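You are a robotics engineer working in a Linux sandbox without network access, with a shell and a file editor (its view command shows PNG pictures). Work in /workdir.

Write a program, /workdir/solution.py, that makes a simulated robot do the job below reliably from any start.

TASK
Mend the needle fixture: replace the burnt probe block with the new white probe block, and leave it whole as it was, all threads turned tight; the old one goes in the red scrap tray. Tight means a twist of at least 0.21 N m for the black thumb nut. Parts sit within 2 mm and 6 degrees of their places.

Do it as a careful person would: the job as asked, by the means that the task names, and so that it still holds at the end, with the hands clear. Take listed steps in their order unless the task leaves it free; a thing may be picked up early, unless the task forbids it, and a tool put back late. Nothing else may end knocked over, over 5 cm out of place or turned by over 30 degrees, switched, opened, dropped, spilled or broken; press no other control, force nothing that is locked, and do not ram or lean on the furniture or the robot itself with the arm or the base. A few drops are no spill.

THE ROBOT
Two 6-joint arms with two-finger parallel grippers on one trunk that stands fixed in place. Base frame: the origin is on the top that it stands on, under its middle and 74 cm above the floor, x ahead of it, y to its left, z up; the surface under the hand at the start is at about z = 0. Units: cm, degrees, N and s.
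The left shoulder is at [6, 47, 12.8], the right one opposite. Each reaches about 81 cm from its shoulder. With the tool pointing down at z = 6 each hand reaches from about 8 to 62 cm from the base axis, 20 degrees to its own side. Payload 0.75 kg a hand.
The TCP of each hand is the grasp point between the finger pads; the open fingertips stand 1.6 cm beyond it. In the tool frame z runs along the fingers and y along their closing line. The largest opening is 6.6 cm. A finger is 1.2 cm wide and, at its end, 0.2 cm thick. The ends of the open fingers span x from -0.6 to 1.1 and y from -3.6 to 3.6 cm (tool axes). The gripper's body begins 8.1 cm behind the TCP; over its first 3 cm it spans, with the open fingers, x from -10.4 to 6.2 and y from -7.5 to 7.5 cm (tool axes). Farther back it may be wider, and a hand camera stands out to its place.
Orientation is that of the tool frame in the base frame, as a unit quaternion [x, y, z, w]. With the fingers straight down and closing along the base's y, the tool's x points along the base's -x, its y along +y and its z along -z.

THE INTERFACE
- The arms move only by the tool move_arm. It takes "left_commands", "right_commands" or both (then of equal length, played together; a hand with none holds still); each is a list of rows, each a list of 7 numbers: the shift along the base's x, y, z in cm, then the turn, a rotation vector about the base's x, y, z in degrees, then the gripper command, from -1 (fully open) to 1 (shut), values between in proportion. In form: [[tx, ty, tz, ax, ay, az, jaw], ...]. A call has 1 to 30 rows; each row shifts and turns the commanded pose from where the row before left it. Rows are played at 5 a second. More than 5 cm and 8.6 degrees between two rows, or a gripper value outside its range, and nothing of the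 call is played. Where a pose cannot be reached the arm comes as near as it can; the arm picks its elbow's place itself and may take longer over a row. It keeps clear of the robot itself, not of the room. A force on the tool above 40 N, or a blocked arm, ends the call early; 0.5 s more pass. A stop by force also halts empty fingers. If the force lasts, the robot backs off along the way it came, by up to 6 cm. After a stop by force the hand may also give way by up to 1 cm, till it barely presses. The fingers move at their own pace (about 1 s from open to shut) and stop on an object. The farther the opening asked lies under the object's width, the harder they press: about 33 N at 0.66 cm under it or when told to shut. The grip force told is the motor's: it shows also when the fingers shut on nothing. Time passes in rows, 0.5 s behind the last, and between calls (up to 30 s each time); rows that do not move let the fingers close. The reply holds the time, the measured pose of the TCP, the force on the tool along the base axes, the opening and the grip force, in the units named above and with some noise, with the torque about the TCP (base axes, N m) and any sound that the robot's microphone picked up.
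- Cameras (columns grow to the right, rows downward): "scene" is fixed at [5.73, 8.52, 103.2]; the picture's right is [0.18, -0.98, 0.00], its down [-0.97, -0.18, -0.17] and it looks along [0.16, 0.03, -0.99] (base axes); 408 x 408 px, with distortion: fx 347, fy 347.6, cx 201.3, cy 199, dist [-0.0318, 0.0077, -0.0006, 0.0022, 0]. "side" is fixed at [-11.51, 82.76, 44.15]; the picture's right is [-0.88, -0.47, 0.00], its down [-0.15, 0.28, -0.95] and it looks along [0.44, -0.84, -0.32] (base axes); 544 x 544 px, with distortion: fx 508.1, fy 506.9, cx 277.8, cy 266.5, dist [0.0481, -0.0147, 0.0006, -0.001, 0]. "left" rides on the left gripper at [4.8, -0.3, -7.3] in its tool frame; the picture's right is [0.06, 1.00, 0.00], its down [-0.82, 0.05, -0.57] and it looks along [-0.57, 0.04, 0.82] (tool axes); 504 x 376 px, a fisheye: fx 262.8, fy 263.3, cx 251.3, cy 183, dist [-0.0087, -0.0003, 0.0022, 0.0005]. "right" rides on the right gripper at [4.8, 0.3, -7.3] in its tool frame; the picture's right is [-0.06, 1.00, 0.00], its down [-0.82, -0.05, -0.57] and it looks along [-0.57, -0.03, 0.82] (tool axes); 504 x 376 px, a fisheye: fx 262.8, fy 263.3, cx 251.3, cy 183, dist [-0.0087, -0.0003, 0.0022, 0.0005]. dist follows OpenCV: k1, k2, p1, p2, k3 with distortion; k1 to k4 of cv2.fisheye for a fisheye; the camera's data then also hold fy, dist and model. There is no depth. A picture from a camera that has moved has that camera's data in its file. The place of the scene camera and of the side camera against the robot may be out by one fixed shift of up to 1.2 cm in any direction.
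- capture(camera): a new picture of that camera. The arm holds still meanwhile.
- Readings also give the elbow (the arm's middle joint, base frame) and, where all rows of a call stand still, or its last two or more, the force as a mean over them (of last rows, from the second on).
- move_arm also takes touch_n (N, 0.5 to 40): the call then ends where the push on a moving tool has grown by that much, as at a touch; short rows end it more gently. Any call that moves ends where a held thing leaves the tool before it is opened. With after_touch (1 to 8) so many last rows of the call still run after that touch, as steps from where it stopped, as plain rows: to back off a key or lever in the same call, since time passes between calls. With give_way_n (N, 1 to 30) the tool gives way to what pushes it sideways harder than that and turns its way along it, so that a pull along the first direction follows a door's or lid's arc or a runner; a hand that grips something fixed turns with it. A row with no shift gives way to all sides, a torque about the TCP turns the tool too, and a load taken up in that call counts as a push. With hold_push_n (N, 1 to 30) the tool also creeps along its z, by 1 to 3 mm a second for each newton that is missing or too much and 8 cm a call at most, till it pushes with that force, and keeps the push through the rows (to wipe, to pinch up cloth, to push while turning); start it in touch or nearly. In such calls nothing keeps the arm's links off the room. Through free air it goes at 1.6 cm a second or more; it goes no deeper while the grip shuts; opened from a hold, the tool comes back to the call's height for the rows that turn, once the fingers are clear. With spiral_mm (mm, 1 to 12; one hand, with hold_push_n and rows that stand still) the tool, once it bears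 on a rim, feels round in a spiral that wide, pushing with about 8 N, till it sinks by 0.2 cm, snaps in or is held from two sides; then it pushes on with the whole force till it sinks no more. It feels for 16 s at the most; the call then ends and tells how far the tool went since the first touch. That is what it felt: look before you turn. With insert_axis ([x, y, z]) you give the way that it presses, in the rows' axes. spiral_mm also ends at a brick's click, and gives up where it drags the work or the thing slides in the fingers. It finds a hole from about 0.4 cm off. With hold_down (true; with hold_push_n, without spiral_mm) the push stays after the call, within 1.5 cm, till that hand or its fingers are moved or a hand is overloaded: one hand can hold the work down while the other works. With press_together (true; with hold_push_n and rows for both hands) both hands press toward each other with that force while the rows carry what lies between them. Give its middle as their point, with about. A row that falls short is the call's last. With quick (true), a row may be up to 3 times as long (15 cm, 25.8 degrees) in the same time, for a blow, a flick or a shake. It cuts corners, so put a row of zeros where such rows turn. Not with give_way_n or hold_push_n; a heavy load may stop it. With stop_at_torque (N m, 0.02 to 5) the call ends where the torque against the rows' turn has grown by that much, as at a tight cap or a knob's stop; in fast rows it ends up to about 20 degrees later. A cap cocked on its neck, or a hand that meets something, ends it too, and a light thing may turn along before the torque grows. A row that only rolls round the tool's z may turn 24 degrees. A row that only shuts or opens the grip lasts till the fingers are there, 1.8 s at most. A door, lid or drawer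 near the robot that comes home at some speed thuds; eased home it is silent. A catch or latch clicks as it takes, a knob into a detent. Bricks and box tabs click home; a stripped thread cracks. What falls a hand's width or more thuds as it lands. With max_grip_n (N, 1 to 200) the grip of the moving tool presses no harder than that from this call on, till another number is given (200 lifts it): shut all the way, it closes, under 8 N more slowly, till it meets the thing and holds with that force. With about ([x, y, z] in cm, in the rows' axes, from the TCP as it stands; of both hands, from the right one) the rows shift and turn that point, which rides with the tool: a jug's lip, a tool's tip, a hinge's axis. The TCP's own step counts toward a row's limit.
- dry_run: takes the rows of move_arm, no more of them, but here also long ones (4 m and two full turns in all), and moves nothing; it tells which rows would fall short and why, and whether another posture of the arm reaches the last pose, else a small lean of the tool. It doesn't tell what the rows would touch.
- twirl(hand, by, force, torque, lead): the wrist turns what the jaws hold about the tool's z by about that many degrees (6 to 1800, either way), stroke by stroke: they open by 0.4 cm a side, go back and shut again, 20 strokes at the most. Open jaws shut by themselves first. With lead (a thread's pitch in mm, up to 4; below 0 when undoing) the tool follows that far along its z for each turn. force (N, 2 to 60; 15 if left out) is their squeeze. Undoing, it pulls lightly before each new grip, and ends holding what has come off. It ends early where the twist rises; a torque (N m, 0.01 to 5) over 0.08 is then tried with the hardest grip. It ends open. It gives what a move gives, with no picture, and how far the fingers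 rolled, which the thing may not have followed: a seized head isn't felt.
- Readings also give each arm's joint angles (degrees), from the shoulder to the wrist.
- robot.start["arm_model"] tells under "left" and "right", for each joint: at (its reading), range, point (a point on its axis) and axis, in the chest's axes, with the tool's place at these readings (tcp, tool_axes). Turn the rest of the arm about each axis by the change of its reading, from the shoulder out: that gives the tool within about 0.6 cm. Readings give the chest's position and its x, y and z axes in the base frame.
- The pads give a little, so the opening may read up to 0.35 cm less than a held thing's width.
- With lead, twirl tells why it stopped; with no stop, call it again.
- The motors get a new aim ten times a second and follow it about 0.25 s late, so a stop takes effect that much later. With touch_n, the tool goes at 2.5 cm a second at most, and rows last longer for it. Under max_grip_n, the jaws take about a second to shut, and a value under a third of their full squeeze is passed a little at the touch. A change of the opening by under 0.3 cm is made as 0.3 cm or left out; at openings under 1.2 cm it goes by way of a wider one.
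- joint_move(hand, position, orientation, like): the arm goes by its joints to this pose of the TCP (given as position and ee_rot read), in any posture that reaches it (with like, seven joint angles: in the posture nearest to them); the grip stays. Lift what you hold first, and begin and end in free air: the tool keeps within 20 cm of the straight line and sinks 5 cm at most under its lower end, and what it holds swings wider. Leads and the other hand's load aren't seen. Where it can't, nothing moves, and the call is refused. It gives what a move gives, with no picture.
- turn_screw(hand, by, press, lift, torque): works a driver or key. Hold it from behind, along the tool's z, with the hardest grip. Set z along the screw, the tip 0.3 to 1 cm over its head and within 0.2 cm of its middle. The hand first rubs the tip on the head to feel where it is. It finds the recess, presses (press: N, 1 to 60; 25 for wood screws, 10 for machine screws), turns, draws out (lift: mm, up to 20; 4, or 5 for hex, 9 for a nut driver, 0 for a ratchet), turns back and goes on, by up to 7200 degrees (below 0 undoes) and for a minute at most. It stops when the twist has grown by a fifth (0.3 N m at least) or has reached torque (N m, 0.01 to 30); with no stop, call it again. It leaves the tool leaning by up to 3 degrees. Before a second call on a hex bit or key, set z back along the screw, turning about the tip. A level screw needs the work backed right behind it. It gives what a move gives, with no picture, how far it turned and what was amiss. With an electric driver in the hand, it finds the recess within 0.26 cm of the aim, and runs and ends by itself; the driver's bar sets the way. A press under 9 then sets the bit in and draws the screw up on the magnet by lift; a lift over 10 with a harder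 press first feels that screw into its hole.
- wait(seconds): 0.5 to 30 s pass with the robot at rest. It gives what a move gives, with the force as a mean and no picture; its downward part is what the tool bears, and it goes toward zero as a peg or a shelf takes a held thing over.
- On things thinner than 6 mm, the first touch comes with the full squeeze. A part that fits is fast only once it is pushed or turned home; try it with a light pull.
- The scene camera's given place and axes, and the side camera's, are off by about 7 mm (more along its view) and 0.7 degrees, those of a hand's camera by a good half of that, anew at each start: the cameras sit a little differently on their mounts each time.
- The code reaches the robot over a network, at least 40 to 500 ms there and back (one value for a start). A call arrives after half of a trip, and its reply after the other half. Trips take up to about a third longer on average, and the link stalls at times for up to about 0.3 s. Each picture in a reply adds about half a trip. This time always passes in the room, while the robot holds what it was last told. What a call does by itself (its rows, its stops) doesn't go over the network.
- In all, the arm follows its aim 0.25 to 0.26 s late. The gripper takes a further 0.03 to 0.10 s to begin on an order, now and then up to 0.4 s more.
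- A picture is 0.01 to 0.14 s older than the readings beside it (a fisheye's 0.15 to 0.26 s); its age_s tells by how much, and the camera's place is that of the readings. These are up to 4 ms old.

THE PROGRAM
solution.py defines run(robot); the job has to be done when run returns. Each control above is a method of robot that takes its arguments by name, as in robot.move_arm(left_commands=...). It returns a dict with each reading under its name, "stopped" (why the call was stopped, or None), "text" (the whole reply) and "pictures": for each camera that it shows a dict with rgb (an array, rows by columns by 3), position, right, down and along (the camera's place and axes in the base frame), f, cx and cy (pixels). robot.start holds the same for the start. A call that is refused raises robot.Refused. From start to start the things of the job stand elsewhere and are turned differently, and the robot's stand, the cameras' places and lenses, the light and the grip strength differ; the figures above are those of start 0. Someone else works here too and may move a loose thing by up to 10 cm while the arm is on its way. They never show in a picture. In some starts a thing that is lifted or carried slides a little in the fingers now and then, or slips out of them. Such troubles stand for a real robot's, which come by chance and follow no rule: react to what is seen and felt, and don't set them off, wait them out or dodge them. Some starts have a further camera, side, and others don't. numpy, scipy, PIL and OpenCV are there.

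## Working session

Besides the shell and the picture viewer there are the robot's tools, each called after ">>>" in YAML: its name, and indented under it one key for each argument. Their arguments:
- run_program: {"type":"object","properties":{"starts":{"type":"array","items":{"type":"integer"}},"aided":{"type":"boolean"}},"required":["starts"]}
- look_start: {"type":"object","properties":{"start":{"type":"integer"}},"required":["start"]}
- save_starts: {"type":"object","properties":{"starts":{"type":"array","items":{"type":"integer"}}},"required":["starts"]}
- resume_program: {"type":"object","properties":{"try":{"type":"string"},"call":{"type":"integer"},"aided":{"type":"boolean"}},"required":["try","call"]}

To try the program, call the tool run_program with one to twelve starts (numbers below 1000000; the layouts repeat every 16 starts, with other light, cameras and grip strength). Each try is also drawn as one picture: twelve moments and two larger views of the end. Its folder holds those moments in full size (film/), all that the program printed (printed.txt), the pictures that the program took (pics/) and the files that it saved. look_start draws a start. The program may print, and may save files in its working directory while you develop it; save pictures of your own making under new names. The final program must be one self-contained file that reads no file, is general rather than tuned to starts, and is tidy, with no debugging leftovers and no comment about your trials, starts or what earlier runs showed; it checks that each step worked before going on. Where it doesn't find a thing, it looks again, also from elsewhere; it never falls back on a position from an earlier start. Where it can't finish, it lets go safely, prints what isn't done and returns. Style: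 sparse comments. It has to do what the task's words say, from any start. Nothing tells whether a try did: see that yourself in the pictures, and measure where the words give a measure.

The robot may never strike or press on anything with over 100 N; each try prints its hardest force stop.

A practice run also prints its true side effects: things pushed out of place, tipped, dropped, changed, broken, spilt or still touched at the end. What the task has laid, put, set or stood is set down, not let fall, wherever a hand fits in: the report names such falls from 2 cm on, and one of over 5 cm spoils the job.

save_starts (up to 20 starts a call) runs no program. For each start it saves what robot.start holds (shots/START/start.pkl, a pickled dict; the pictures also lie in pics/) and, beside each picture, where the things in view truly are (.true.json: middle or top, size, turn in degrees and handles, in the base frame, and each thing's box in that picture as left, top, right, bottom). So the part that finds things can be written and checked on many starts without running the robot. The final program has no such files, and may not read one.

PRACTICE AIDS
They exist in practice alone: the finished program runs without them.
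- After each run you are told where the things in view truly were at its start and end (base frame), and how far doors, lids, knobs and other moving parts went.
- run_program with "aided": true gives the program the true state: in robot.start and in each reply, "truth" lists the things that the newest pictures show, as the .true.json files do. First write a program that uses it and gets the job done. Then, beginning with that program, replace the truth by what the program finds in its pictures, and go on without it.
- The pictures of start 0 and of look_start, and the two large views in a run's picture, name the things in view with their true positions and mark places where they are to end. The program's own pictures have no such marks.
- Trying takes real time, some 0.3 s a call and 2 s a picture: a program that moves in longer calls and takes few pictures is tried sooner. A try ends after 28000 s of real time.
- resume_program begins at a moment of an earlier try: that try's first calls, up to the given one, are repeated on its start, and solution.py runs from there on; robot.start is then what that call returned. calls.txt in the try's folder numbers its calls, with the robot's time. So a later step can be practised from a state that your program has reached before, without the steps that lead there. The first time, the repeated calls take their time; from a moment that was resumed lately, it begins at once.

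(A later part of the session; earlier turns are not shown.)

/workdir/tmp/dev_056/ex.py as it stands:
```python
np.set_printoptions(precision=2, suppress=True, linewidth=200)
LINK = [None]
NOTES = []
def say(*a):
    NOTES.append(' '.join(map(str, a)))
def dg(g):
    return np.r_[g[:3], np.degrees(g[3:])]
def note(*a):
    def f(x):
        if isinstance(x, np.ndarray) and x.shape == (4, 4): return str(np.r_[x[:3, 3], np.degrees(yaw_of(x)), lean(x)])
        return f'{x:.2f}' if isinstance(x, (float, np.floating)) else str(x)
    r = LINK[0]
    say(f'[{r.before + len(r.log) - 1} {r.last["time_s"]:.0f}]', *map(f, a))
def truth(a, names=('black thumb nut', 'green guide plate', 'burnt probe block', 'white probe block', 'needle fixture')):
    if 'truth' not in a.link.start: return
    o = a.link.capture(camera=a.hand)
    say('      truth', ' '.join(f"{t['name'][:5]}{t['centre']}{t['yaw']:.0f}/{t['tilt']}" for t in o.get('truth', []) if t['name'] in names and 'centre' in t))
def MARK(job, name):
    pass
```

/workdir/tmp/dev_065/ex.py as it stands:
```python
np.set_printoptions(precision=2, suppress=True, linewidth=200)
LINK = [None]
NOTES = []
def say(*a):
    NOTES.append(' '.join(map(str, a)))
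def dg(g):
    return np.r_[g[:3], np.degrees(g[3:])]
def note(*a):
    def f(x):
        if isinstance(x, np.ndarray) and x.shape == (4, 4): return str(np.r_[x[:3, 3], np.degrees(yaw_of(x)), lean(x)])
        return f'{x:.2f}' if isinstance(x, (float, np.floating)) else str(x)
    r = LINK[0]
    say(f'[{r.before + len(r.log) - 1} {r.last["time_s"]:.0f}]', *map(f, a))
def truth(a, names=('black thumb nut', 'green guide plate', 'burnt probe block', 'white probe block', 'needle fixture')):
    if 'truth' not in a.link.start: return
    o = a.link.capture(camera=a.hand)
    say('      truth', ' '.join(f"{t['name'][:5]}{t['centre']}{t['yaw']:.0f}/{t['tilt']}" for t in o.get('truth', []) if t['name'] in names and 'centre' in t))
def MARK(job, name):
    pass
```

```bash
cd /workdir && sed -n 420,960p dev/job.py
```

```text
        seat = self.fixture @ part.seat
        if part is not self.plate and last is not None and np.hypot(*gap(last, seat)[:2]) < 3:
            self.use(self.nearest(seat)).grip(OPENING)
            if self.see_seated(self.over_seat(part, 4, 0 if part.round else None), part, (0, 0.4, 0.8)) is not None:
                part.state, part.fallen = 'seated', True
                return

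        def guesses():
            if last is not None:
                yield from ((last, roll) for roll in (0, 120, -120))
            yield from ((T, 0) for T in self.scene_search(part)[:3])
            yield from ((T, 0) for T in self.sweep(part.pattern) if part is self.plate or not self.taken(T, part))

        for T, roll in guesses():
            if not NEAREST < T[0, 3] < FARTHEST or self.nearest(T).distance(T[:3, 3]) < 12:
                continue
            self.use(self.arm if self.arm and self.arm.gets_to(T[:3, 3]) else self.nearest(T))
            ahead = min(T[0, 3], self.fixture[0, 3] + 5)
            sight = self.look_from([ahead, T[1, 3], 18 if part is self.plate else 15], roll)
            if part is self.old and outside(T[:3, 3], (self.tray, 6.5, 5, 0))[0] < 4 and self.see_scrapped(sight):
                part.state = 'scrapped'
                return
            part.pose, part.measured = T, False
            if self.see_loose(sight, part):
                if part is self.plate and self.lies_on_seat(part):
                    part.state = 'seated'
                return
            part.pose = last
        raise Snag(f'the {part.name} is not to be seen')

    def lies_on_seat(self, part):
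        T = inv(self.fixture @ part.seat) @ part.pose
        return np.linalg.norm(T[:3, 3]) < 1 and abs(np.sin(yaw_of(T))) < 0.1 and lean(T) < 3

    def see_tray(self):
        """Updates the tray's pose; tells the doubt that is left, which is large where its ends are out of sight."""
        sight = Sight(self.arm)
        self.see_held(sight)
        found = [T for T, _ in search(sight.view, sight.eye, TRAY_PATTERN, self.tray[:2, 3], 13, sight.mask, 1)]
        sigma = [2, 2, 0.4, 0.02, 0.02, 0.2]
        for T in [self.tray] + found + [pose_of(self.tray[:3, :3], T[:3, 3]) for T in found]:
            f = locate(sight.view, tray_shape(), inv(sight.eye) @ T, sigma, sight.mask, self.occluders(sight), 40)
            note('tray', f.count, f.share, sight.eye @ f.pose, f.spread[:2])
            if f.share > 0.72 and f.count > 30:
                self.tray = level(sight.eye @ f.pose)
                return f.spread[:2].max()
        return np.inf

    # Taking up and setting down

    def free_spot(self, part, arms):
        """A pose on the bare table for the part, where these arms have room to grip it."""
        here = self.arm.pose @ self.arm.in_hand
        spots = np.array([[x, y, 0] for x in np.arange(4, 40, 1.0) for y in np.arange(-38, 38, 1.0)])
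        spots = spots[np.all([arm.reaches(spots + 12 * Z) & (arm.distance(spots) > 24) for arm in arms], 0)]
        boxes, now, best = self.obstacles() + self.blocked, BareTable(*self.from_above()), (np.inf, None)
        cost = 0.1 * np.linalg.norm(spots[:, :2] - here[:2, 3], axis=1)
        if len(arms) == 1:
            cost += 10 * np.all([arm.distance(spots) < 60 for arm in self.arms], 0)
        hand = apply(part.hand_pose(), hand_points(part.gape() + 0.6))
        for turn in np.radians(np.arange(-90, 91, 15)):
            yaw = yaw_of(here) + turn
            foot = placed(part.outline(), spots, yaw)
            wide = placed(part.outline() * (1 + 2.5 / part.size) * [1, 1, 0], spots, yaw)
            space = np.minimum(room(foot, boxes), room(placed(hand, spots, yaw), boxes) + 0.5)
            wrist = spots + rot([0, 0, yaw]) @ hanging(part.hand_pose(8.5))
            roll = np.abs(wrap(yaw + part.turn - self.arm.bearing(spots)))
            total = cost + abs(turn) + 3 * np.maximum(4.5 - space, 0) ** 2 + 25 * (self.table.margin(wide) == 0).mean(1)
            total += 2 * np.maximum(2.5 - now.margin(foot).min(1), 0) + 2 * self.arm.cramp(wrist)
            both = np.array([spots, wrist])[..., :2]
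            total += np.maximum(MAST_BERTH - np.linalg.norm(both, axis=2).min(0), 0)
            total += np.maximum(both[..., 0].max(0) - self.fixture[0, 3] + 3, 0)
            total[(space < 1) | (roll > 2.4) | ~self.arm.reaches(wrist)] = np.inf
            if total.min() < best[0]:
                best = total.min(), flat(*spots[total.argmin()], yaw)
        if best[1] is None:
            raise Stuck(f'there is no room on the table for the {part.name}')
        note('spot', part.name, best[0], best[1])
        return best[1]

    def grasp(self, arm, part):
        """The best grip for taking a part off the table, with the hand's opening and pose; None if out of reach."""
        if not arm.gets_to(part.pose[:3, 3]):
            return None
        if part is self.plate:
            grips = [(part.turn + turn, aside) for turn in turns(360, 180) for aside in (0, RAIL_Y, -RAIL_Y)]
        elif part.round:
            grips = [(heading(arm.pose) - yaw_of(part.pose) + turn, 0) for turn in turns(360, 30)]
        else:
            grips = [(part.turn + turn, 0) for turn in turns(360, 90)]
        slants = SLANTS if part is not self.plate and arm.crowding(part.pose[:3, 3] + 6 * Z) else (0,)
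        options, boxes = [], self.obstacles(part)
        for turn, aside, slant in ((*grip, slant) for grip in grips for slant in slants):
            trial = part.gripped(turn, aside, slant)
            T, gape = part.pose @ trial.hand_pose(), trial.gape()
            sides = np.minimum(room(apply(T, hand_points(gape)).reshape(2, -1, 3), boxes), 1.2)
            play = (gape - trial.width()) / 2 - 0.35
            T = T @ flat(0, np.clip((sides[0] - sides[1]) / 2, -play, play), 0, 0)
            space = room(apply(T, hand_points(gape)), boxes)
            cost = abs(arm.roll(T) - arm.roll(arm.pose)) + 2 * max(2 - space, 0) + 20 * max(0.4 - space, 0)
            cost += 6 * trial.endwise() + 20 * (part is self.plate and turn != part.turn)
            cost += 4 * bool(aside) + 2 * (aside != part.aside)
            cost += 12 * sum(np.linalg.norm(gap(T, B) * [1, 1, 0, 0, 0, 2]) < 0.9 for B in arm.barred)
            cost += 8 * slant + 2 * (slant != part.slant) + 4 * arm.crowding(hanging(T) + 3 * Z)
            # turned across, the gripper's body would meet the arm's own base
            cost += 8 * max(14 + 4 * abs(np.sin(arm.roll(T))) - 1.5 * slant - arm.distance(T[:3, 3]), 0)
            if abs(arm.roll(T)) < 2.85 and arm.distance(hanging(T)) > 16:
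                options.append((cost, turn, aside, slant, min(OPENING, gape + 0.7 * (space > 1 and not aside)), T))
        return min(options, key=lambda o: o[0])[1:] if options else None

    def close_on(self, part):
        arm = self.arm
        arm.grip(0, max_grip_n=30)
        if part.fallen and arm.width > part.width() + 0.35:
            # a block that is cocked in its pocket rights itself as it comes up
            start = arm.pose
            if arm.draw_up(start, 1.2, 13) and not arm.grips(part):
                arm.move(start, 0.45, False)
        if not arm.grips(part):
            raise Snag(f'the fingers missed the {part.name}')
        self.hold(part)

    def hold(self, part):
        if part.round:
            part.turn = 0.0
        self.arm.held, self.arm.in_hand = part, inv(part.hand_pose())
        part.state, part.fallen = 'held', False

    def pick(self, part):
        arm = self.arm
        stages = [(12.5 - part.hold, 2.5), (part.size[2] + 2.3 - part.hold, 0.35), (0, 0.25)]

        def aim():
            grasp = self.grasp(arm, part)
            if grasp is None:
                raise Snag(f'the {part.name} is out of reach')
            part.turn, part.aside, part.slant, opening, goal = grasp
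            return opening, arm.eased(backed(goal, stages[stage][0]), 0 if stage else 4)

        stage = 0
        for _ in range(9):
            opening, goal = aim()
            if stage < 2 and abs(arm.width - opening) > 0.35:
                arm.grip(opening)
            if stage == 0 or np.hypot(*(inv(goal) @ arm.pose)[:2, 3]) > 1.5:
                self.travel(goal)
            if stage:
                arm.settle(goal, 0.15, 0.15 if stage == 2 else 0.4, 1.5, 3)
            if not self.see_loose(Sight(arm), part):
                part.state = 'lost'
                raise Snag(f'the {part.name} is not where it was')
            e = gap(aim()[1], arm.pose)
            miss = np.hypot(*e[:2]) + (0 if part.round else 2 * abs(e[5]))
            if miss < stages[stage][1]:
                stage += 1
            elif miss > 0.8 and stage == 2:
                arm.move(backed(arm.pose, stages[1][0]), 0.7)
                stage = 1
            if stage == len(stages):
                break
        else:
            raise Snag(f'the hand did not come to rest at the {part.name}')
        self.close_on(part)
        if part is self.plate and perched(part.pose):
            bottom = part.box()[3] - PLATE_HEIGHT
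            arm.move(raised(level(part.pose), bottom) @ inv(arm.in_hand), 0.4)
            self.lift_out(part, max(STUD_TOP + 1.8 - bottom, 0.9))
        else:
            arm.move(backed(arm.pose, 2 + 8 * part.slant), 0.7)
            self.see_held(Sight(arm))

    def bring_near(self, part, arm):
        """Has the other hand pass a part over by way of the table, where it is too far off for this one."""
        if part.state == 'lost':
            self.find(part)
        if part.state == 'lying' and self.grasp(arm, part) is None:
            self.use(next(other for other in self.arms if other is not arm))
            self.pick(part)
        if part.state == 'held' and arm.held is not part:
            self.put(self.free_spot(part, self.arms))

    def take(self, part, arm):
        self.bring_near(part, arm)
        if part.state != 'held':
            self.use(arm)
            self.pick(part)
        for _ in range(3):
            if not (part.aside or part.slant or part is self.new and (part.endwise() or lean(arm.in_hand) > 10)):
                return
            self.put(self.free_spot(part, [arm]))
            self.pick(part)
        raise Snag(f'the {part.name} is not gripped squarely')

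    def sink(self, goal, rest, wiggle=0.0):
        """Lowers the load in light steps, circling a little where it stalls; tells how far above `rest` it stays."""
        arm = self.arm
        above, stalls, step = arm.pose[2, 3] - goal[2, 3], 0, 0.75
        while stalls < 4:
            depth = max(above - (0.45 if stalls else step), rest - 0.4)
            path = arm.line(raised(goal, depth), 0.3)
            if stalls and wiggle:
                end, r = path[-1], wiggle * stalls
                path += [flat(r * np.cos(a), r * np.sin(a), 0, 0) @ end for a in turns(450, 45)] + [end, end]
            arm.follow(path, False)
            was, above = above, arm.pose[2, 3] - goal[2, 3]
            note('sink', stalls, depth, dg(gap(arm.pose, goal)), arm.force)
            if above < rest + 0.22 and depth < rest - 0.2:
                break
            stalls, step = (stalls + 1, 0.75) if above > (was + depth) / 2 - 0.03 else (0, 1.0)
        return above - rest

    def let_go(self, state):
        arm, part = self.arm, self.arm.held
        part.pose, part.state, part.measured = level(arm.pose @ arm.in_hand), state, True
        arm.held, start = None, arm.pose
        arm.grip(part.gape())
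        # a finger that brushes the part can catch on it
        for aside, pull in ((0, 9), (0.3, 9), (-0.3, 9), (0, 20)):
            if arm.draw_up(start @ flat(0, aside, 0, 0), part.size[2] + 3.2 - part.hold, pull):
                return
        raise Snag(f'the fingers do not come clear of the {part.name}')

    def put(self, spot):
        arm, part = self.arm, self.arm.held
        try:
            self.travel(raised(spot, 2.5) @ inv(arm.in_hand))
            sight = Sight(arm)
            self.see_held(sight)
            ground, seen, _ = chart(sight.view, sight.eye, spot[:2, 3], 3, 0, sight.mask)
            note('red', (red(ground) * seen).mean())
            if (red(ground) * seen).mean() > 0.1:
                raise Snag(f'the tray is in the way of the {part.name}')
            arm.settle(raised(spot, 1) @ inv(arm.in_hand), 0.4, 0.5, 1.5, 2)
            if self.sink(spot @ inv(arm.in_hand), 0.15) > 0.65:
                raise Snag(f'something is in the way of the {part.name}')
        except Snag:
            if arm.grips(part):
                self.blocked.append((spot, *part.size))
            raise
        self.let_go('lying')
        if not self.see_loose(Sight(arm), part):
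            part.state = 'lost'
            raise Snag(f'the {part.name} is not where it was put')

    def lay_down(self):
        """Sets the load down by touch alone."""
        part = self.arm.held
        goal = self.free_spot(part, [self.arm]) @ part.hand_pose()
        self.travel(raised(goal, 4))
        self.sink(goal, 0)
        self.let_go('lost')

    # The steps of the job

    def over_seat(self, part, rise, roll=None):
        """Brings the hand over a part's seat and looks at the fixture."""
        arm = self.arm
        if roll is None:
            part.turn = min(turns(360, 180), key=lambda turn: abs(arm.roll(self.fixture @ downward([0, 0, 0], turn))))
        for z in (13.5, part.seat[2, 3] + part.hold + rise):
            p = apply(self.fixture, [part.seat[0, 3], 0, z])
            self.travel(downward(p, yaw_of(self.fixture) + part.turn) if roll is None else arm.facing(p, roll))
            if z == 13.5 and not self.see_fixture(Sight(arm)):
                self.study_fixture()
                raise Snag('the fixture was not in sight')
        return self.look_at_fixture()

    def centre_on(self, nut, offset):
        arm = self.arm
        goal = downward(apply(self.fixture @ nut.seat, offset + nut.hold * Z), heading(arm.pose))
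        arm.settle(goal, 0.12, 0.25, 0.9, 3)
        arm.relax()
        note('centre', dg(gap(arm.pose, goal)), np.degrees(arm.slack))

    def see_nut(self, nut, about=None):
        rises = (0, 0.4, 0.8) if about is None else (about, about - 0.25, about + 0.25)
        offset = self.see_seated(self.look_at_fixture(), nut, rises)
        if offset is None:
            raise Snag('the nut is not to be seen on its stud')
        return offset

    def turn_nut(self, nut, to, force=25, **options):
        self.undisturbed.clear()
        self.loosened, nut.fallen = True, False
        stopped = self.arm.stroke(to, 0, max_grip_n=force, **options)
        note('turned', stopped, self.arm.force, self.arm.twist, self.arm.width, np.degrees(self.arm.joints[5]))
        if not self.arm.grips(nut):
            raise Snag('the fingers missed the nut')
        return stopped

    def wind_back(self, nut, to):
        """Lets the nut go and turns the hand back, high enough to pass over the needles."""
        arm = self.arm
        arm.move(downward(arm.pose[:3, 3] + 1.1 * Z, heading(arm.pose)), 0.6, width=nut.gape())
        arm.stroke(to)

    def unscrew(self, nut):
        if nut.state == 'seated':
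            arm = self.use(self.nearest(self.fixture @ nut.seat))
            arm.grip(nut.gape())
            self.over_seat(nut, 2.6, -ROLL)
            offset, free = self.see_nut(nut), 0
            if nut.home is None:
                nut.home = min(offset[2], 0.1)
            for _ in range(16):
                self.centre_on(nut, offset)
                if nut.fallen:
                    self.close_on(nut)
                    break
                self.turn_nut(nut, ROLL)
                free += ramp(offset[2] - nut.home, TRAVEL - 0.3, TRAVEL - 0.05)
                if free > 1.8:
                    break
                self.wind_back(nut, -ROLL)
                offset = self.see_nut(nut, offset[2] + 0.1)
            else:
                raise Snag('the nut does not come undone')
            self.lift_out(nut, 1.8)
        self.set_aside(nut)

    def lift_out(self, part, by):
        arm = self.arm
        self.hold(part)
        self.undisturbed.clear()
        if not arm.draw_up(arm.pose, by, 13):
            arm.held, part.state = None, 'seated'
            raise Snag(f'the {part.name} is still fast')
        self.see_held(Sight(arm))

    def set_aside(self, part):
        if part.state == 'held':
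            self.put(self.free_spot(part, [self.arm]))

    def take_out(self, part, by):
        arm = self.use(self.nearest(self.fixture))
        arm.grip(OPENING if part.fallen else part.gape())
        self.over_seat(part, 2.2)
        for rise in (1.2, 0):
            arm.settle(self.fixture @ part.seat @ part.hand_pose(rise), 0.1, 0.2, 1, 4)
            if rise:
                self.look_at_fixture()
        self.close_on(part)
        self.lift_out(part, by)

    def remove_plate(self):
        plate = self.plate
        if plate.state == 'seated':
            self.take_out(plate, 5.4)
        elif plate.state == 'lying' and perched(plate.pose):
            self.take(plate, self.nearest(self.fixture))
        self.set_aside(plate)

    def tray_spot(self, arm, least_room=1):
        """The best pose in the tray for the burnt block from this arm, or None."""
        options = []
        for x in np.linspace(-2.7, 2.7, 5):
            for y in (-1.3, 0, 1.3):
                for turn in turns(360, 90):
                    T = self.tray @ downward([x, y, self.old.hold + 0.4], turn)
                    space = room(apply(T, hand_points(self.old.gape())), self.obstacles('tray'))
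                    clear = space >= least_room and T[0, 3] + arm.side * T[1, 3] > 0
                    if clear and arm.reaches(T[:3, 3] + 5 * Z) and abs(arm.roll(T)) < 2.6:
                        cost = np.hypot(x, 2 * y) + 0.5 * abs(arm.roll(T) - arm.roll(arm.pose))
                        options.append((cost + 3 * max(4 - space, 0) + 2 * arm.cramp(T[:3, 3] + 4 * Z), T))
        return min(options, key=lambda o: o[0])[1] if options else None

    def over_tray(self, height, least_room=1):
        goal = self.tray_spot(self.arm, least_room)
        if goal is None:
            raise Snag('the tray is out of reach')
        return raised(goal, height - goal[2, 3])

    def study_tray(self):
        """Looks at the tray from one place after another until its ends and its sides are measured."""
        arm = self.arm
        for height, back, turn in ((11, 3, 0), (14, 0, 0.7), (14, 4, 0), (14, 0, -0.7), (17, 0, 0)):
            T = self.viewpoint(self.over_tray(height, 0) @ flat(back, 0, 0, turn))
            if abs(arm.roll(T)) < 2.8:
                self.travel(T)
                if self.see_tray() < 0.5:
                    return
        self.tray = self.spot(TRAY_PATTERN, 'scrap tray', self.scene())
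        self.use(arm)
        raise Snag('the tray was not where it was expected')

    def scrap_old(self):
        part = self.old
        if part.state == 'scrapped':
            return
        if part.state == 'seated':
            self.take_out(part, 2.7)
        first = self.arm or self.nearest(self.tray)
        arm = first if self.tray_spot(first) is not None else self.nearest(self.tray)
        self.take(part, arm)
        for _ in range(3):
            self.study_tray()
            goal, before = self.over_tray(7.8), self.tray
            self.travel(goal)
            arm.settle(goal, 0.4, 0.6, 2, 2)
            doubt = self.see_tray()
            sure = doubt < 0.5 or (np.isfinite(doubt) and np.hypot(*gap(self.tray, before)[:2]) < 1.5)
            if sure and np.all(np.abs(apply(inv(self.tray), arm.pose[:3, 3])[:2]) < [3.4, 1.9]):
                break
        else:
            raise Snag('the hand did not come to rest over the tray')
        goal = level(arm.pose @ arm.in_hand) @ inv(arm.in_hand)
        arm.move(raised(goal, 1.8), 0.8)
        if self.sink(goal, 0.4) > 0.8:
            raise Snag('the burnt block did not reach the floor of the tray')
        self.let_go('scrapped')
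        if not self.see_scrapped(Sight(arm)):
            part.state = 'lost'
            raise Snag('the burnt block is not to be seen in the tray')

    def seat_goal(self, part, rise):
        """The hand's pose that holds the load this far above its seat."""
        arm = self.arm
        target = self.fixture @ part.seat @ flat(0, 0, rise, 0)
        if part.round:
            return target @ flat(0, 0, 0, yaw_of(inv(target) @ arm.pose @ arm.in_hand)) @ inv(arm.in_hand)
        goals = [target @ flat(0, 0, 0, a) @ inv(arm.in_hand) for a in turns(360, 180)]
        if part is self.plate and abs(arm.roll(goals[0])) < 2.8:
            return goals[0]
        return min(goals, key=lambda T: abs(arm.roll(T)))

    def misfit(self, part):
        """How far the load's lower end lies beside its seat, and how far above."""
        P = inv(self.fixture @ part.seat) @ self.arm.pose @ self.arm.in_hand
        ends = np.array([[k * (0 if part.round else 0.88 * part.size[0]), 0, 0] for k in (-1, 1)])
        there = apply(P, ends * np.sign(P[0, 0]))
        return np.linalg.norm((there - ends)[:, :2], axis=1).max(), P[2, 3]

    def line_up(self, part, rise, off):
        arm = self.arm
        for _ in range(6):
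            goal = self.seat_goal(part, rise)
            arm.settle(goal, 0.6 * off, 0.2, 0.45 if part is self.plate else 0.9, 3)
            if part is self.plate:
                self.see_held(Sight(arm))
            else:
                self.look_at_fixture()
            beside, above = self.misfit(part)
            note('line up', beside, above, dg(gap(arm.pose, self.seat_goal(part, rise))))
            if beside < off and abs(above - rise) < 0.3:
                return

    def insert(self, part, entry, rest):
        """Lowers the load onto its seat, which it meets at the height `entry` and where it stops at `rest`."""
        arm = self.arm
        for _ in range(4):
            self.line_up(part, entry + 0.35, 0.1)
            self.undisturbed.clear()
            left = self.sink(self.seat_goal(part, 0), rest, 0.14)
            truth(arm)
            if left < 0.3:
                return
            arm.move(self.seat_goal(part, entry + 0.8), 0.7)
        raise Snag(f'the {part.name} does not go onto its seat')

    def check_seated(self, part):
        offset = self.see_seated(self.look_at_fixture(), part, (0, 0.5, 1.0))
        if offset is None or offset[2] > 0.22:
            raise Snag(f'the {part.name} does not sit home')

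    def sits_home(self, part):
        self.use(self.nearest(self.fixture)).grip(part.gape())
        offset = self.see_seated(self.over_seat(part, 4), part, (0, 0.5, 1.0), 0.8)
        return offset is not None and offset[2] < 0.15

    def fit_new(self):
        part = self.new
        if part.state == 'seated':
            if self.sits_home(part):
                return
            self.take_out(part, 2.7)
        self.take(part, self.nearest(self.fixture))
        self.travel(self.seat_goal(part, 5))
        self.look_at_fixture()
        if lean(self.arm.in_hand) > 10:
            raise Snag('the white block hangs askew in the fingers')
        self.line_up(part, 3.2, 0.3)
        self.insert(part, BASE_TOP - POCKET_FLOOR, 0)
        self.let_go('seated')
        self.check_seated(part)

    def fit_plate(self):
        part = self.plate
        if part.state == 'seated':
            if self.sits_home(part):
                return
            self.take_out(part, 5.4)
        self.take(part, self.nearest(self.fixture))
        # the plate hides the fixture once it is over it
        self.travel(self.fixture @ flat(0, -7.5, 0, 0) @ inv(self.fixture) @ self.seat_goal(part, 5.2))
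        self.look_at_fixture()
        self.travel(self.seat_goal(part, 5.2))
        self.insert(part, STUD_TOP - BASE_TOP, 0)
        self.let_go('seated')
        self.check_seated(part)

    def tighten(self, nut, near):
        """One clockwise stroke, in small steps from where the twist rises; tells the greatest twist read."""
        arm, peak = self.arm, 0
        force = 200 if near else 25
        while arm.wrist > 8 - ROLL and self.turn_nut(nut, -ROLL, force, step=10 if near else 23, stop_at_torque=0.12):
            for k in range(9):
                if arm.width < nut.width() - 0.22:
                    return 0
                if arm.wrist < -ROLL or (k > 2 and peak < 0.15):
                    break
                self.turn_nut(nut, arm.wrist - 5, 200, step=2.5)
                peak = max(peak, arm.twist)
                if peak > FIRM:
                    break
            if peak > 0.15:
                break
        return peak

    def screw_on(self, nut):
        arm = self.nearest(self.fixture @ nut.seat)
        if nut.state == 'seated':
            self.use(arm).grip(nut.gape())
            self.over_seat(nut, 2.6, ROLL)
        else:
            self.take(nut, arm)
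            self.travel(arm.facing(apply(self.fixture @ nut.seat, [0, 0, nut.hold + 4]), ROLL))
            self.look_at_fixture()
            self.insert(nut, STUD_TOP - NUT_SEAT, TRAVEL)
            arm.held, nut.state = None, 'seated'
            if np.hypot(*arm.in_hand[:2, 3]) < 0.25 and lean(arm.in_hand) < 3:
                self.turn_nut(nut, -ROLL)
            self.wind_back(nut, ROLL)
        offset = self.see_nut(nut)
        for _ in range(14):
            self.centre_on(nut, offset)
            peak = self.tighten(nut, offset[2] < 0.2)
            truth(arm)
            self.wind_back(nut, ROLL)
            offset = self.see_nut(nut, max(offset[2] - 0.1, 0))
            if peak > TIGHT and offset[2] > 0.28:
                self.unscrew(nut)
```

```bash
cd /workdir && ls runs | tail -8; ls runs/071*; cat final.py mk.sh
```

```text
070_start12
070_start15
070_start29
070_start4
070_start6
070_start7
071_start337
071_start340
runs/071_start337:
calls.txt
film
film.png
log.pkl
mark_1.pkl
mark_2.pkl
notes.txt
pics
printed.txt
solution.py

runs/071_start340:
calls.txt
film
film.png
log.pkl
mark_1.pkl
mark_2.pkl
notes.txt
pics
printed.txt
solution.py
import re
parts=[open(f'/workdir/dev/{f}.py').read().strip('\n') for f in ('head','kin','vis','parts','find','arm','job','tail')]
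s='\n\n\n'.join(parts)+'\n'
s=re.sub(r'^ +(note|truth)\(.*\n','',s,flags=re.M)
open('/workdir/solution.py','w').write(s)
compile(s,'solution.py','exec')
assert not re.search(r'\b(note|say|dg|MARK|truth)\(',s.replace('the truth',''))
for i,l in enumerate(s.split('\n'),1):
    if len(l)>120: print(i,len(l),l)
print(len(s.split('\n')),'lines')
#!/bin/bash
cd /workdir; (echo "import cv2"; cat dev/base.py dev/kin.py dev/vis.py dev/parts.py dev/find.py dev/arm.py dev/job.py dev/ex.py dev/main.py) > solution.py
[ -n "$1" ] && sed -i "s|^RESUME = None|RESUME = '$1'|" solution.py
python3 -c "import solution" ; date
```

```bash
cd /workdir && sed -n 960,1100p dev/job.py; grep -n "sink\|red " runs/071_start340/notes.txt | head -40
```

```text
                self.unscrew(nut)
                raise Snag('the nut seized before it was down')
            if peak > TIGHT:
                print(f'nut tightened to {peak:.2f} N m as read')
                return
        raise Snag('the nut does not come tight')

    def fetch_new(self):
        self.bring_near(self.new, self.nearest(self.fixture))

    def steps(self):
        return ([('find the fixture and the tray', self.survey), ('find the white block', self.fetch_new)]
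                + [('undo a nut', self.unscrew, nut) for nut in self.nuts]
                + [('lift the plate off', self.remove_plate), ('scrap the burnt block', self.scrap_old),
                   ('fit the white block', self.fit_new), ('put the plate back', self.fit_plate)]
                + [('tighten a nut', self.screw_on, nut) for nut in self.nuts])

    # When something goes wrong

    def come_clear(self):
        """Raises the hand from the work and makes sure of its load."""
        arm = self.arm
        if arm is None:
            return
        part = arm.held
        if part and not arm.grips(part):
            arm.held, part.state, part.pose = None, 'lost', level(arm.pose @ arm.in_hand)
            self.undisturbed.clear()
        if not arm.held and arm.jaw > 0.9:
            arm.grip(max(arm.width + 1.2, 4))
        T = (backed if lean(arm.pose) > 10 else raised)(arm.pose, max(12 - arm.pose[2, 3], 0))
        arm.move(arm.leaned(downward(T[:3, 3], heading(T))), 1.0)
        if arm.held:
            try:
                self.see_held(Sight(arm))
            except Snag:
                self.lay_down()

    def recover(self):
        self.come_clear()
        for part in self.parts:
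            if part.state == 'lost' and part.pose is not None:
                self.find(part)

    def attempt(self, step, *args):
        for tries in range(6):
            try:
                if tries:
                    self.recover()
                step(*args)
                return True
            except (Snag, self.link.Refused) as snag:
                print(snag)
                note('SNAG', snag)
                truth(self.arm or self.arms[0])
            except Stuck as stuck:
                print(stuck)
                break
        return False

    def withdraw(self):
        for _ in range(4):
            try:
                self.come_clear()
                if self.arm and self.arm.held:
                    self.lay_down()
                self.park()
                return True
            except (Snag, Stuck, self.link.Refused) as snag:
                print(snag)
        return False
39:[32 63] red 0.00
43:[35 68] sink 0 1.50 [-0.06  0.11  2.12  0.84  0.06 -0.13] [-0.7 -8.7 -1.5]
45:[36 69] sink 1 1.67 [-0.07  0.12  2.15  0.84  0.06 -0.13] [0.  3.7 1.9]
47:[37 71] sink 2 1.70 [-0.08  0.1   2.13  0.84  0.06 -0.13] [-0.5 -2.3  0.2]
49:[38 72] sink 3 1.68 [-0.08  0.07  2.13  0.58  0.07 -0.12] [0.8 1.9 0.2]
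58:[44 79] red 0.02
61:[46 82] sink 0 0.31 [ 0.05 -0.05  0.64  0.33  0.07  0.25] [-0.9 -7.9 -0.6]
63:[47 84] sink 0 -0.25 [-0.01  0.11  0.57  0.65  0.12  0.24] [0.1 0.7 0.9]
65:[48 85] sink 1 0.12 [ 0.08  0.02  0.42  0.27 -0.03  0.4 ] [0.7 1.9 0.3]
67:[49 87] sink 2 -0.03 [ 0.05  0.02  0.39  0.26 -0.03  0.4 ] [-0.9 -2.2  0.5]
69:[50 88] sink 3 -0.06 [-0.06  0.07  0.3   0.44 -0.16  0.32] [0.6 3.  1. ]
```

```bash
cd /workdir && grep -h " sink\|^sink" runs/070*/notes.txt | head -150 | cut -c1-140
```

```text
[32 65] sink 0 0.22 [ 0.01 -0.09  0.14 -0.26  0.02  0.19] [0.5 0.8 1.9]
[33 66] sink 0 -0.25 [ 0.05 -0.1  -0.13  0.1   0.02  0.28] [-1.5 -1.3 15. ]
[56 98] sink 0 0.52 [ 0.03 -0.06  0.55  0.18 -0.17 -0.04] [-0.3  0.7  1.4]
[57 100] sink 0 -0.25 [ 0.06 -0.07 -0.21 -0.09 -0.31  0.32] [0.3 1.2 4.2]
[83 138] sink 0 0.18 [ 0.17  0.13  0.31 -0.03 -0.07 -0.19] [ 1.5  4.3 -0.6]
[84 139] sink 0 -0.25 [ 0.13  0.08 -0.05  0.04 -0.17 -0.22] [2.1 6.5 3.4]
[154 277] sink 0 0.11 [-0.01  0.02  0.22  0.17  0.38  0.01] [0.5 0.5 1.5]
[155 279] sink 0 -0.25 [ 0.09 -0.06  0.   -0.06  0.27  0.02] [-0.5 -0.1 10. ]
[230 420] sink 0 0.23 [-0.05 -0.01  0.16  0.14  0.04  0.15] [-0.6  1.1  1.9]
[231 422] sink 0 -0.25 [-0.06  0.   -0.08  0.25  0.07 -0.01] [-1.9 -1.4 16.2]
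[261 471] sink 0 0.28 [-0.04 -0.06  0.3   0.03  0.09  0.02] [ 0.7 -1.1  0.2]
[262 473] sink 0 -0.25 [ 0.02 -0.12 -0.05  0.03 -0.09 -0.05] [-0.9 -0.6 12.2]
[288 510] sink 0 1.07 [-0.12  0.02  0.85  0.16  0.05 -0.25] [-0.2 -2.   0.8]
[289 512] sink 0 0.00 [-0.08 -0.05  0.37 -0.22 -0.1  -0.29] [-0.4 -3.3 12.6]
[314 545] sink 0 0.56 [-0.04 -0.01  0.71 -0.48 -0.33  0.03] [ 0.1 -3.1  1.8]
[315 547] sink 0 -0.29 [-0.07 -0.02 -0.07 -0.71 -0.4   0.09] [ 1.7 -3.4  2.5]
[342 584] sink 0 3.56 [-0.01  0.03  3.5   0.14 -0.16  0.32] [-0.1 -0.3  0.6]
[343 586] sink 0 2.50 [-0.03  0.07  2.43  0.08  0.06 -0.03] [ 0.  -0.6 -0.5]
[344 588] sink 0 1.43 [-0.02  0.06  1.33  0.01 -0.03  0.05] [ 0.9 -0.6 -0.8]
[345 590] sink 0 0.33 [-0.02  0.04  0.27  0.02 -0.05 -0.05] [-0.1 -0.6 -0.5]
[346 591] sink 0 -0.40 [ 0.03  0.    0.04 -0.32 -0.34  0.23] [-0.3  1.5 11.9]
[368 621] sink 0 0.22 [-0.05  0.01  0.21  0.16  0.34 -0.07] [-0.4  0.   1.1]
[369 622] sink 0 -0.25 [-0.08  0.03 -0.04 -0.04  0.19  0.01] [-1.7  3.7 21.1]
[389 651] sink 0 0.24 [-0.03  0.03  0.31  0.09  0.04 -0.07] [ 0.1 -0.5  0.7]
[390 652] sink 0 -0.25 [ 0.   -0.    0.13  0.11  0.03  0.06] [-2.5  0.9 19.6]
[425 700] sink 0 0.92 [-0.02  0.06  0.92  0.07  0.17 -0.05] [ 0.3 -0.8  1.4]
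[426 702] sink 0 0.35 [-0.02  0.06  0.73  0.08  0.17 -0.03] [-1.2  3.5 14. ]
[509 848] sink 0 0.98 [-0.06 -0.03  0.69 -0.02  0.08 -0.06] [4.5 8.3 0.8]
[510 850] sink 0 0.35 [-0.06 -0.04  0.68  0.35 -0.28 -0.08] [ 1.1  0.9 14.1]
[31 58] sink 0 0.23 [ 0.08 -0.02  0.27  0.42 -0.14 -0.05] [0.6 0.1 2. ]
[32 59] sink 0 -0.25 [ 0.08 -0.05 -0.11  0.27 -0.06  0.  ] [0.5 1.3 9.2]
[54 85] sink 0 0.29 [-0.04 -0.03  0.19 -0.16  0.16  0.16] [0.4 0.7 2.5]
[55 86] sink 0 -0.25 [-0.01 -0.02 -0.06 -0.16  0.28 -0.08] [ 1.7 -0.4 18.8]
[82 119] sink 0 0.58 [ 0.17  0.21  0.54  0.27 -0.39 -0.01] [-0.1  0.8  1.2]
[83 121] sink 0 -0.25 [ 0.16  0.21 -0.09  0.42 -0.45 -0.16] [ 1.   2.1 12.9]
[158 252] sink 0 0.25 [-0.   -0.    0.24  0.06 -0.18 -0.06] [ 0.  -0.7  1.5]
[159 254] sink 0 -0.25 [ 0.01 -0.02 -0.06 -0.02 -0.25 -0.06] [-0.3  1.3 14.8]
[225 368] sink 0 0.24 [0.04 0.1  0.17 0.3  0.15 0.27] [ 0.6 -0.8  1.7]
[226 369] sink 0 -0.25 [ 0.06  0.05 -0.04  0.14  0.17  0.27] [-1.4  2.8 16.7]
[254 406] sink 0 0.32 [ 0.11  0.07  0.31  0.05 -0.11 -0.32] [ 0.3  0.1 -0.7]
[255 408] sink 0 -0.25 [ 0.03  0.18 -0.03 -0.11 -0.11 -0.32] [ 1.3  2.6 15.1]
[279 436] sink 0 0.37 [-0.01 -0.05  0.31 -0.04  0.13 -0.02] [ 0.3 -1.6  1.3]
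[280 438] sink 0 -0.25 [-0.01 -0.06 -0.06 -0.12  0.05 -0.02] [-0.6 -1.5 13.7]
[305 474] sink 0 1.14 [-0.02 -0.05  1.18 -0.22  0.22 -0.1 ] [0.  0.3 1.5]
[306 475] sink 0 0.18 [ 0.02 -0.01  0.25 -0.22  0.22 -0.08] [0.2 0.8 1.3]
[337 514] sink 0 0.78 [ 0.06  0.01  1.   -0.1  -0.15  0.03] [-0.4  0.6  4.6]
[338 516] sink 0 -0.00 [-0.03  0.    0.19 -0.18 -0.06  0.03] [ 0.3 -1.3  1.7]
[339 517] sink 0 -0.40 [-0.02 -0.01 -0.02 -0.34 -0.22  0.03] [0.3 0.1 8.4]
[364 546] sink 0 3.47 [ 0.02  0.01  3.54  0.29 -0.15 -0.12] [ 0.5 -0.5  1.1]
[365 548] sink 0 2.54 [ 0.04  0.04  2.58 -0.11 -0.07 -0.2 ] [ 1.4 -0.1  0.9]
[366 549] sink 0 1.58 [ 0.05  0.01  1.66 -0.11 -0.07 -0.2 ] [ 1.4 -0.3 -0.3]
[367 551] sink 0 0.66 [ 0.01  0.07  0.72 -0.11 -0.07 -0.2 ] [ 0.9 -0.6  1.8]
[368 553] sink 0 -0.28 [ 0.05  0.02  0.02 -0.27 -0.07 -0.2 ] [0.  0.1 9. ]
[390 578] sink 0 0.17 [-0.06  0.01  0.19  0.04 -0.04  0.23] [ 1.5 -0.5  2.6]
[391 579] sink 0 -0.25 [-0.05 -0.   -0.06  0.04 -0.04  0.23] [-0.8 -0.2 10.8]
[412 605] sink 0 0.31 [ 0.   -0.06  0.37  0.06  0.17  0.07] [ 1.1 -1.   1.5]
[413 606] sink 0 -0.25 [-0.06 -0.07 -0.05 -0.06  0.19  0.14] [ 1.1 -3.6 15.5]
[450 651] sink 0 0.24 [-0.05  0.08  0.24  0.24 -0.18  0.16] [0.9 1.1 2.5]
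[451 652] sink 0 -0.25 [-0.04  0.1  -0.05  0.14  0.07 -0.04] [ 0.5  1.2 16.7]
[477 683] sink 0 0.99 [-0.05 -0.    1.26 -0.08 -0.06 -0.  ] [1.2 0.9 3.1]
[478 684] sink 0 0.35 [ 0.01  0.09  0.66 -0.08 -0.06  0.1 ] [ 1.   0.  10.3]
[556 804] sink 0 0.91 [ 0.03  0.    1.18 -0.16  0.02 -0.09] [ 4.9 -4.6  0.1]
[557 805] sink 0 0.35 [ 0.02  0.04  0.72 -0.22 -0.07 -0.25] [-0.8  3.   7.3]
[30 62] sink 0 0.28 [-0.07 -0.03  0.27 -0.04 -0.15  0.1 ] [1.5 0.5 2. ]
[31 64] sink 0 -0.25 [-0.09 -0.02 -0.09  0.11 -0.21  0.09] [-0.1 -0.6 13.5]
[59 101] sink 0 0.26 [ 0.05  0.25  0.37  0.35 -0.12  0.11] [1.2 1.6 1.4]
[60 102] sink 0 -0.25 [ 0.04  0.26 -0.08  0.29  0.    0.37] [1.6 1.7 5.4]
[127 230] sink 0 0.29 [-0.15  0.08  0.12  0.27  0.45  0.17] [-0.2  0.   1.6]
[128 232] sink 0 -0.25 [-0.03 -0.05 -0.06  0.09  0.13  0.17] [-1.9  1.8 15.8]
[194 368] sink 0 0.34 [-0.11  0.03  0.34  0.2  -0.02  0.48] [ 0.3 -0.2  2.2]
[195 370] sink 0 -0.25 [-0.1   0.03  0.02  0.09  0.04  0.47] [-1.2  3.  16.4]
[221 409] sink 0 0.32 [-0.01 -0.    0.33 -0.06 -0.11  0.06] [ 1.   0.3 -0.3]
[222 411] sink 0 -0.25 [ 0.02 -0.02 -0.05 -0.14 -0.33  0.05] [-2.7  1.7  7.2]
[247 446] sink 0 0.98 [-0.02  0.03  0.98 -0.03  0.08  0.18] [ 1.1 -0.9  1.7]
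[248 448] sink 0 0.00 [ 0.09 -0.01  0.32 -0.23 -0.02  0.06] [-0.4  0.8 15.1]
[275 485] sink 0 0.76 [-0.04 -0.03  0.81 -0.26 -0.07  0.05] [ 0.8 -0.7  2.3]
[276 487] sink 0 -0.19 [-0.01 -0.03 -0.11 -0.34 -0.15  0.19] [ 1.4 -2.6  1.1]
[277 488] sink 0 -0.40 [ 0.01 -0.04 -0.18 -0.25 -0.23  0.19] [ 1.6 -2.   8.6]
[304 526] sink 0 3.55 [-0.03  0.06  3.51 -0.12 -0.13 -0.08] [ 1.9 -0.7  0.5]
[305 528] sink 0 2.51 [-0.02  0.07  2.54 -0.12 -0.12 -0.1 ] [ 1.7 -0.8 -0.1]
[306 530] sink 0 1.54 [-0.01  0.07  1.63 -0.14  0.04  0.04] [ 1.  -1.2 -1.1]
[307 532] sink 0 0.63 [-0.03  0.05  0.63 -0.06 -0.03  0.02] [ 1.2 -0.7 -0.2]
[308 533] sink 0 -0.37 [-0.04  0.04  0.01 -0.06 -0.02  0.01] [-0.2  0.1 12.4]
[330 562] sink 0 0.25 [-0.06  0.12  0.18  0.35  0.34  0.28] [-0.1 -0.8  1.6]
[331 564] sink 0 -0.25 [-0.02  0.06 -0.04 -0.04  0.01  0.38] [-1.4  2.3 15. ]
[361 607] sink 0 0.99 [ 0.03  0.01  1.11 -0.07 -0.32 -0.02] [-0.1 -0.2  1.8]
[362 608] sink 0 0.35 [ 0.04  0.08  0.71 -0.11 -0.16  0.07] [-0.7  1.5 15.3]
[429 726] sink 0 1.09 [-0.03 -0.    1.14  0.07 -0.03 -0.11] [ 5.  -5.3  1.7]
[430 728] sink 0 0.35 [-0.    0.04  0.77 -0.16 -0.15 -0.13] [ 5.3 -6.3  5.8]
[30 60] sink 0 0.32 [-0.03 -0.03  0.36  0.16 -0.13  0.08] [0.3 0.6 1.7]
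[31 61] sink 0 -0.25 [-0.03  0.   -0.16  0.2  -0.24  0.08] [-0.7  0.1  6.4]
[53 88] sink 0 0.14 [-0.02  0.06  0.17 -0.18 -0.27  0.01] [1.1 1.2 1.3]
[54 90] sink 0 -0.25 [-0.02 -0.02 -0.07 -0.06 -0.19  0.07] [1.5 0.8 8.2]
[130 221] sink 0 0.19 [-0.09 -0.06  0.09  0.2  -0.02  0.18] [-0.1 -1.2  1.7]
[131 222] sink 0 -0.25 [-0.02 -0.11 -0.06  0.13 -0.11  0.19] [-1.2  1.1 12.2]
[199 338] sink 0 0.18 [-0.05 -0.01  0.23 -0.19  0.19 -0.21] [-0.9 -0.5  1. ]
[200 339] sink 0 -0.25 [-0.03  0.01  0.08 -0.04 -0.02 -0.1 ] [-1.4 -0.9 14.1]
[226 374] sink 0 0.19 [ 0.09 -0.03  0.21 -0.02  0.23 -0.2 ] [ 0.9  0.  -0.1]
[227 376] sink 0 -0.25 [ 0.08  0.03 -0.04 -0.02  0.23 -0.2 ] [-0.2 -2.8 13.6]
[255 411] sink 0 1.18 [-0.01 -0.09  1.24  0.1  -0.07  0.1 ] [0.1 1.4 1.1]
[256 412] sink 0 0.24 [-0.   -0.07  0.4   0.1  -0.07  0.1 ] [-0.3  0.7  5.1]
[257 414] sink 0 0.00 [ 0.01 -0.04  0.39  0.26 -0.11  0.1 ] [-0.1 -1.3 10.7]
[280 442] sink 0 0.07 [-0.05  0.03  0.11  0.15 -0.04 -0.03] [1.  0.8 1.3]
[281 443] sink 0 -0.25 [-0.08  0.03 -0.09  0.19 -0.14 -0.11] [0.8 1.2 9.2]
[316 483] sink 0 0.81 [ 0.01 -0.04  1.02 -0.13  0.04  0.12] [0.8 1.4 1.2]
[317 484] sink 0 0.02 [0.03 0.06 0.18 0.03 0.04 0.12] [0.2 2.  2.2]
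[318 486] sink 0 -0.40 [ 0.03  0.07 -0.19  0.03  0.04  0.12] [-0.3  1.1  4.1]
[354 530] sink 0 3.49 [ 0.13  0.05  4.02  0.45 -0.23  0.05] [2.9 5.6 1.9]
[355 534] sink 1 3.57 [ 0.02 -0.05  3.73 -0.03 -0.22  0.05] [ 2.8  5.2 -2.5]
[356 535] sink 0 2.73 [-0.01 -0.04  3.2  -0.11 -0.14  0.04] [-1.2 -2.9  1. ]
[357 537] sink 0 2.20 [ 0.03 -0.06  2.54  0.13 -0.22  0.04] [-0.2  1.6  0.3]
[358 539] sink 0 1.54 [ 0.02 -0.06  1.93  0.21 -0.31  0.04] [ 0.1  0.9 -1. ]
[359 540] sink 0 0.93 [ 0.03 -0.07  1.22  0.21 -0.14  0.04] [0.2 0.1 0.1]
[360 542] sink 0 0.22 [ 0.02 -0.06  0.57  0.21 -0.14  0.04] [-0.4 -0.5 -0.5]
[361 543] sink 0 -0.40 [ 0.01 -0.04  0.04  0.21 -0.14  0.04] [ 0.  -1.1  2.5]
[384 572] sink 0 0.46 [-0.16  0.03  0.54  0.18  0.46 -0.03] [-0.1 -0.6  2.5]
[385 574] sink 0 -0.25 [ 0.05 -0.08 -0.11  0.01  0.13  0.19] [-2.   0.5 12.5]
[406 598] sink 0 0.26 [-0.07  0.09  0.24 -0.05 -0.03  0.02] [ 1.7 -0.4  1.3]
[407 600] sink 0 -0.25 [-0.05  0.1  -0.08 -0.14 -0.04  0.09] [ 3.6  1.9 19.6]
[456 663] sink 0 0.01 [-0.01  0.08 -0.03 -0.02  0.02  0.06] [ 0.3 -1.1  2.2]
[457 664] sink 0 -0.25 [-0.04  0.07 -0.09 -0.02  0.02  0.06] [ 0.5  1.4 16.1]
[484 695] sink 0 1.10 [-0.04  0.03  1.11 -0.21 -0.24 -0.24] [1.2 0.6 1.7]
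[485 697] sink 0 0.35 [-0.05  0.01  0.68 -0.2  -0.25 -0.2 ] [ 1.  -1.1 13.4]
[560 815] sink 0 1.01 [-0.02 -0.01  0.97 -0.05  0.04  0.36] [1.3 0.6 1.3]
[561 816] sink 0 0.35 [-0.01 -0.02  0.73  0.13 -0.15 -0.  ] [-1.1 -2.1 14.8]
[31 63] sink 0 0.36 [ 0.   -0.02  0.42 -0.17  0.2   0.  ] [-0.1 -0.1  1. ]
[32 65] sink 0 -0.25 [0.09 0.16 0.03 0.06 0.09 0.03] [ 1.4 -0.9 10. ]
[53 95] sink 0 0.39 [-0.18 -0.04  0.38  0.09 -0.09  0.06] [-0.1  0.2  1.7]
[54 96] sink 0 -0.25 [-0.36 -0.05 -0.01  0.18  0.15 -0.17] [-1.3  0.8 13.6]
[83 136] sink 0 0.12 [ 0.01 -0.03  0.14 -0.01  0.04  0.16] [0.4 1.2 1.4]
[84 137] sink 0 -0.25 [ 0.05  0.05 -0.02 -0.04 -0.06  0.16] [ 1.6 -0.6  9. ]
[160 288] sink 0 0.03 [ 0.08 -0.13  0.16 -0.14 -0.02 -0.2 ] [ 0.9 -0.7  2.8]
[161 290] sink 0 -0.25 [ 0.08 -0.13 -0.01 -0.14 -0.01 -0.29] [-1.  -0.9 13.1]
[229 424] sink 0 0.35 [-0.02  0.09  0.29  0.15  0.16  0.  ] [ 0.3 -0.9  2.2]
[230 425] sink 0 -0.25 [-0.02  0.11 -0.06 -0.01  0.23 -0.12] [-2.5  3.3 18.7]
[258 470] sink 0 0.35 [-0.04 -0.07  0.45  0.12 -0.06  0.27] [-0.1 -1.3 -0.8]
[259 471] sink 0 -0.25 [ 0.06 -0.27  0.06 -0.18  0.03  0.24] [-1.2  2.7 19.5]
[287 512] sink 0 0.31 [-0.    0.07  0.45  0.06 -0.03 -0.07] [ 0.3 -0.4  1.9]
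[288 513] sink 0 -0.25 [-0.13  0.06  0.02 -0.06  0.02 -0.09] [0.5 0.  7. ]
[315 561] sink 0 1.09 [ 0.01 -0.02  1.09  0.12 -0.16 -0.11] [0.  0.6 1.4]
[316 563] sink 0 0.09 [-0.   -0.05  0.26  0.23 -0.21 -0.06] [ 0.1  0.  10. ]
[344 608] sink 0 0.59 [ 0.12 -0.05  0.72 -0.5  -0.01  0.25] [-0.7 -1.8  2.3]
[345 610] sink 0 -0.28 [ 0.06 -0.11  0.64 -0.69  0.17  0.5 ] [-2.4  2.5 17.4]
[346 614] sink 1 0.19 [-0.04 -0.09  0.15 -0.15  0.36  0.23] [-1.1  1.3  0.8]
[347 615] sink 0 -0.40 [-0.02 -0.11 -0.23 -0.34  0.19  0.21] [ 0.4 -0.6  0.4]
[375 654] sink 0 3.53 [ 0.08 -0.08  3.67  0.44 -0.38 -0.22] [ 0.6 -0.3  0.7]
[376 656] sink 0 2.67 [ 0.11 -0.06  2.71  0.37 -0.14 -0.16] [-0.3  0.2  0.8]
[377 658] sink 0 1.71 [ 0.07 -0.05  1.84  0.32 -0.02 -0.21] [-0.5  1.8  0.6]
[378 660] sink 0 0.84 [ 0.06 -0.06  1.05  0.28  0.11 -0.25] [ 0.3 -0.1  0.8]
[379 662] sink 0 0.05 [ 0.03 -0.02  0.23  0.15  0.08  0.07] [ 0.6 -1.1  0.2]
```

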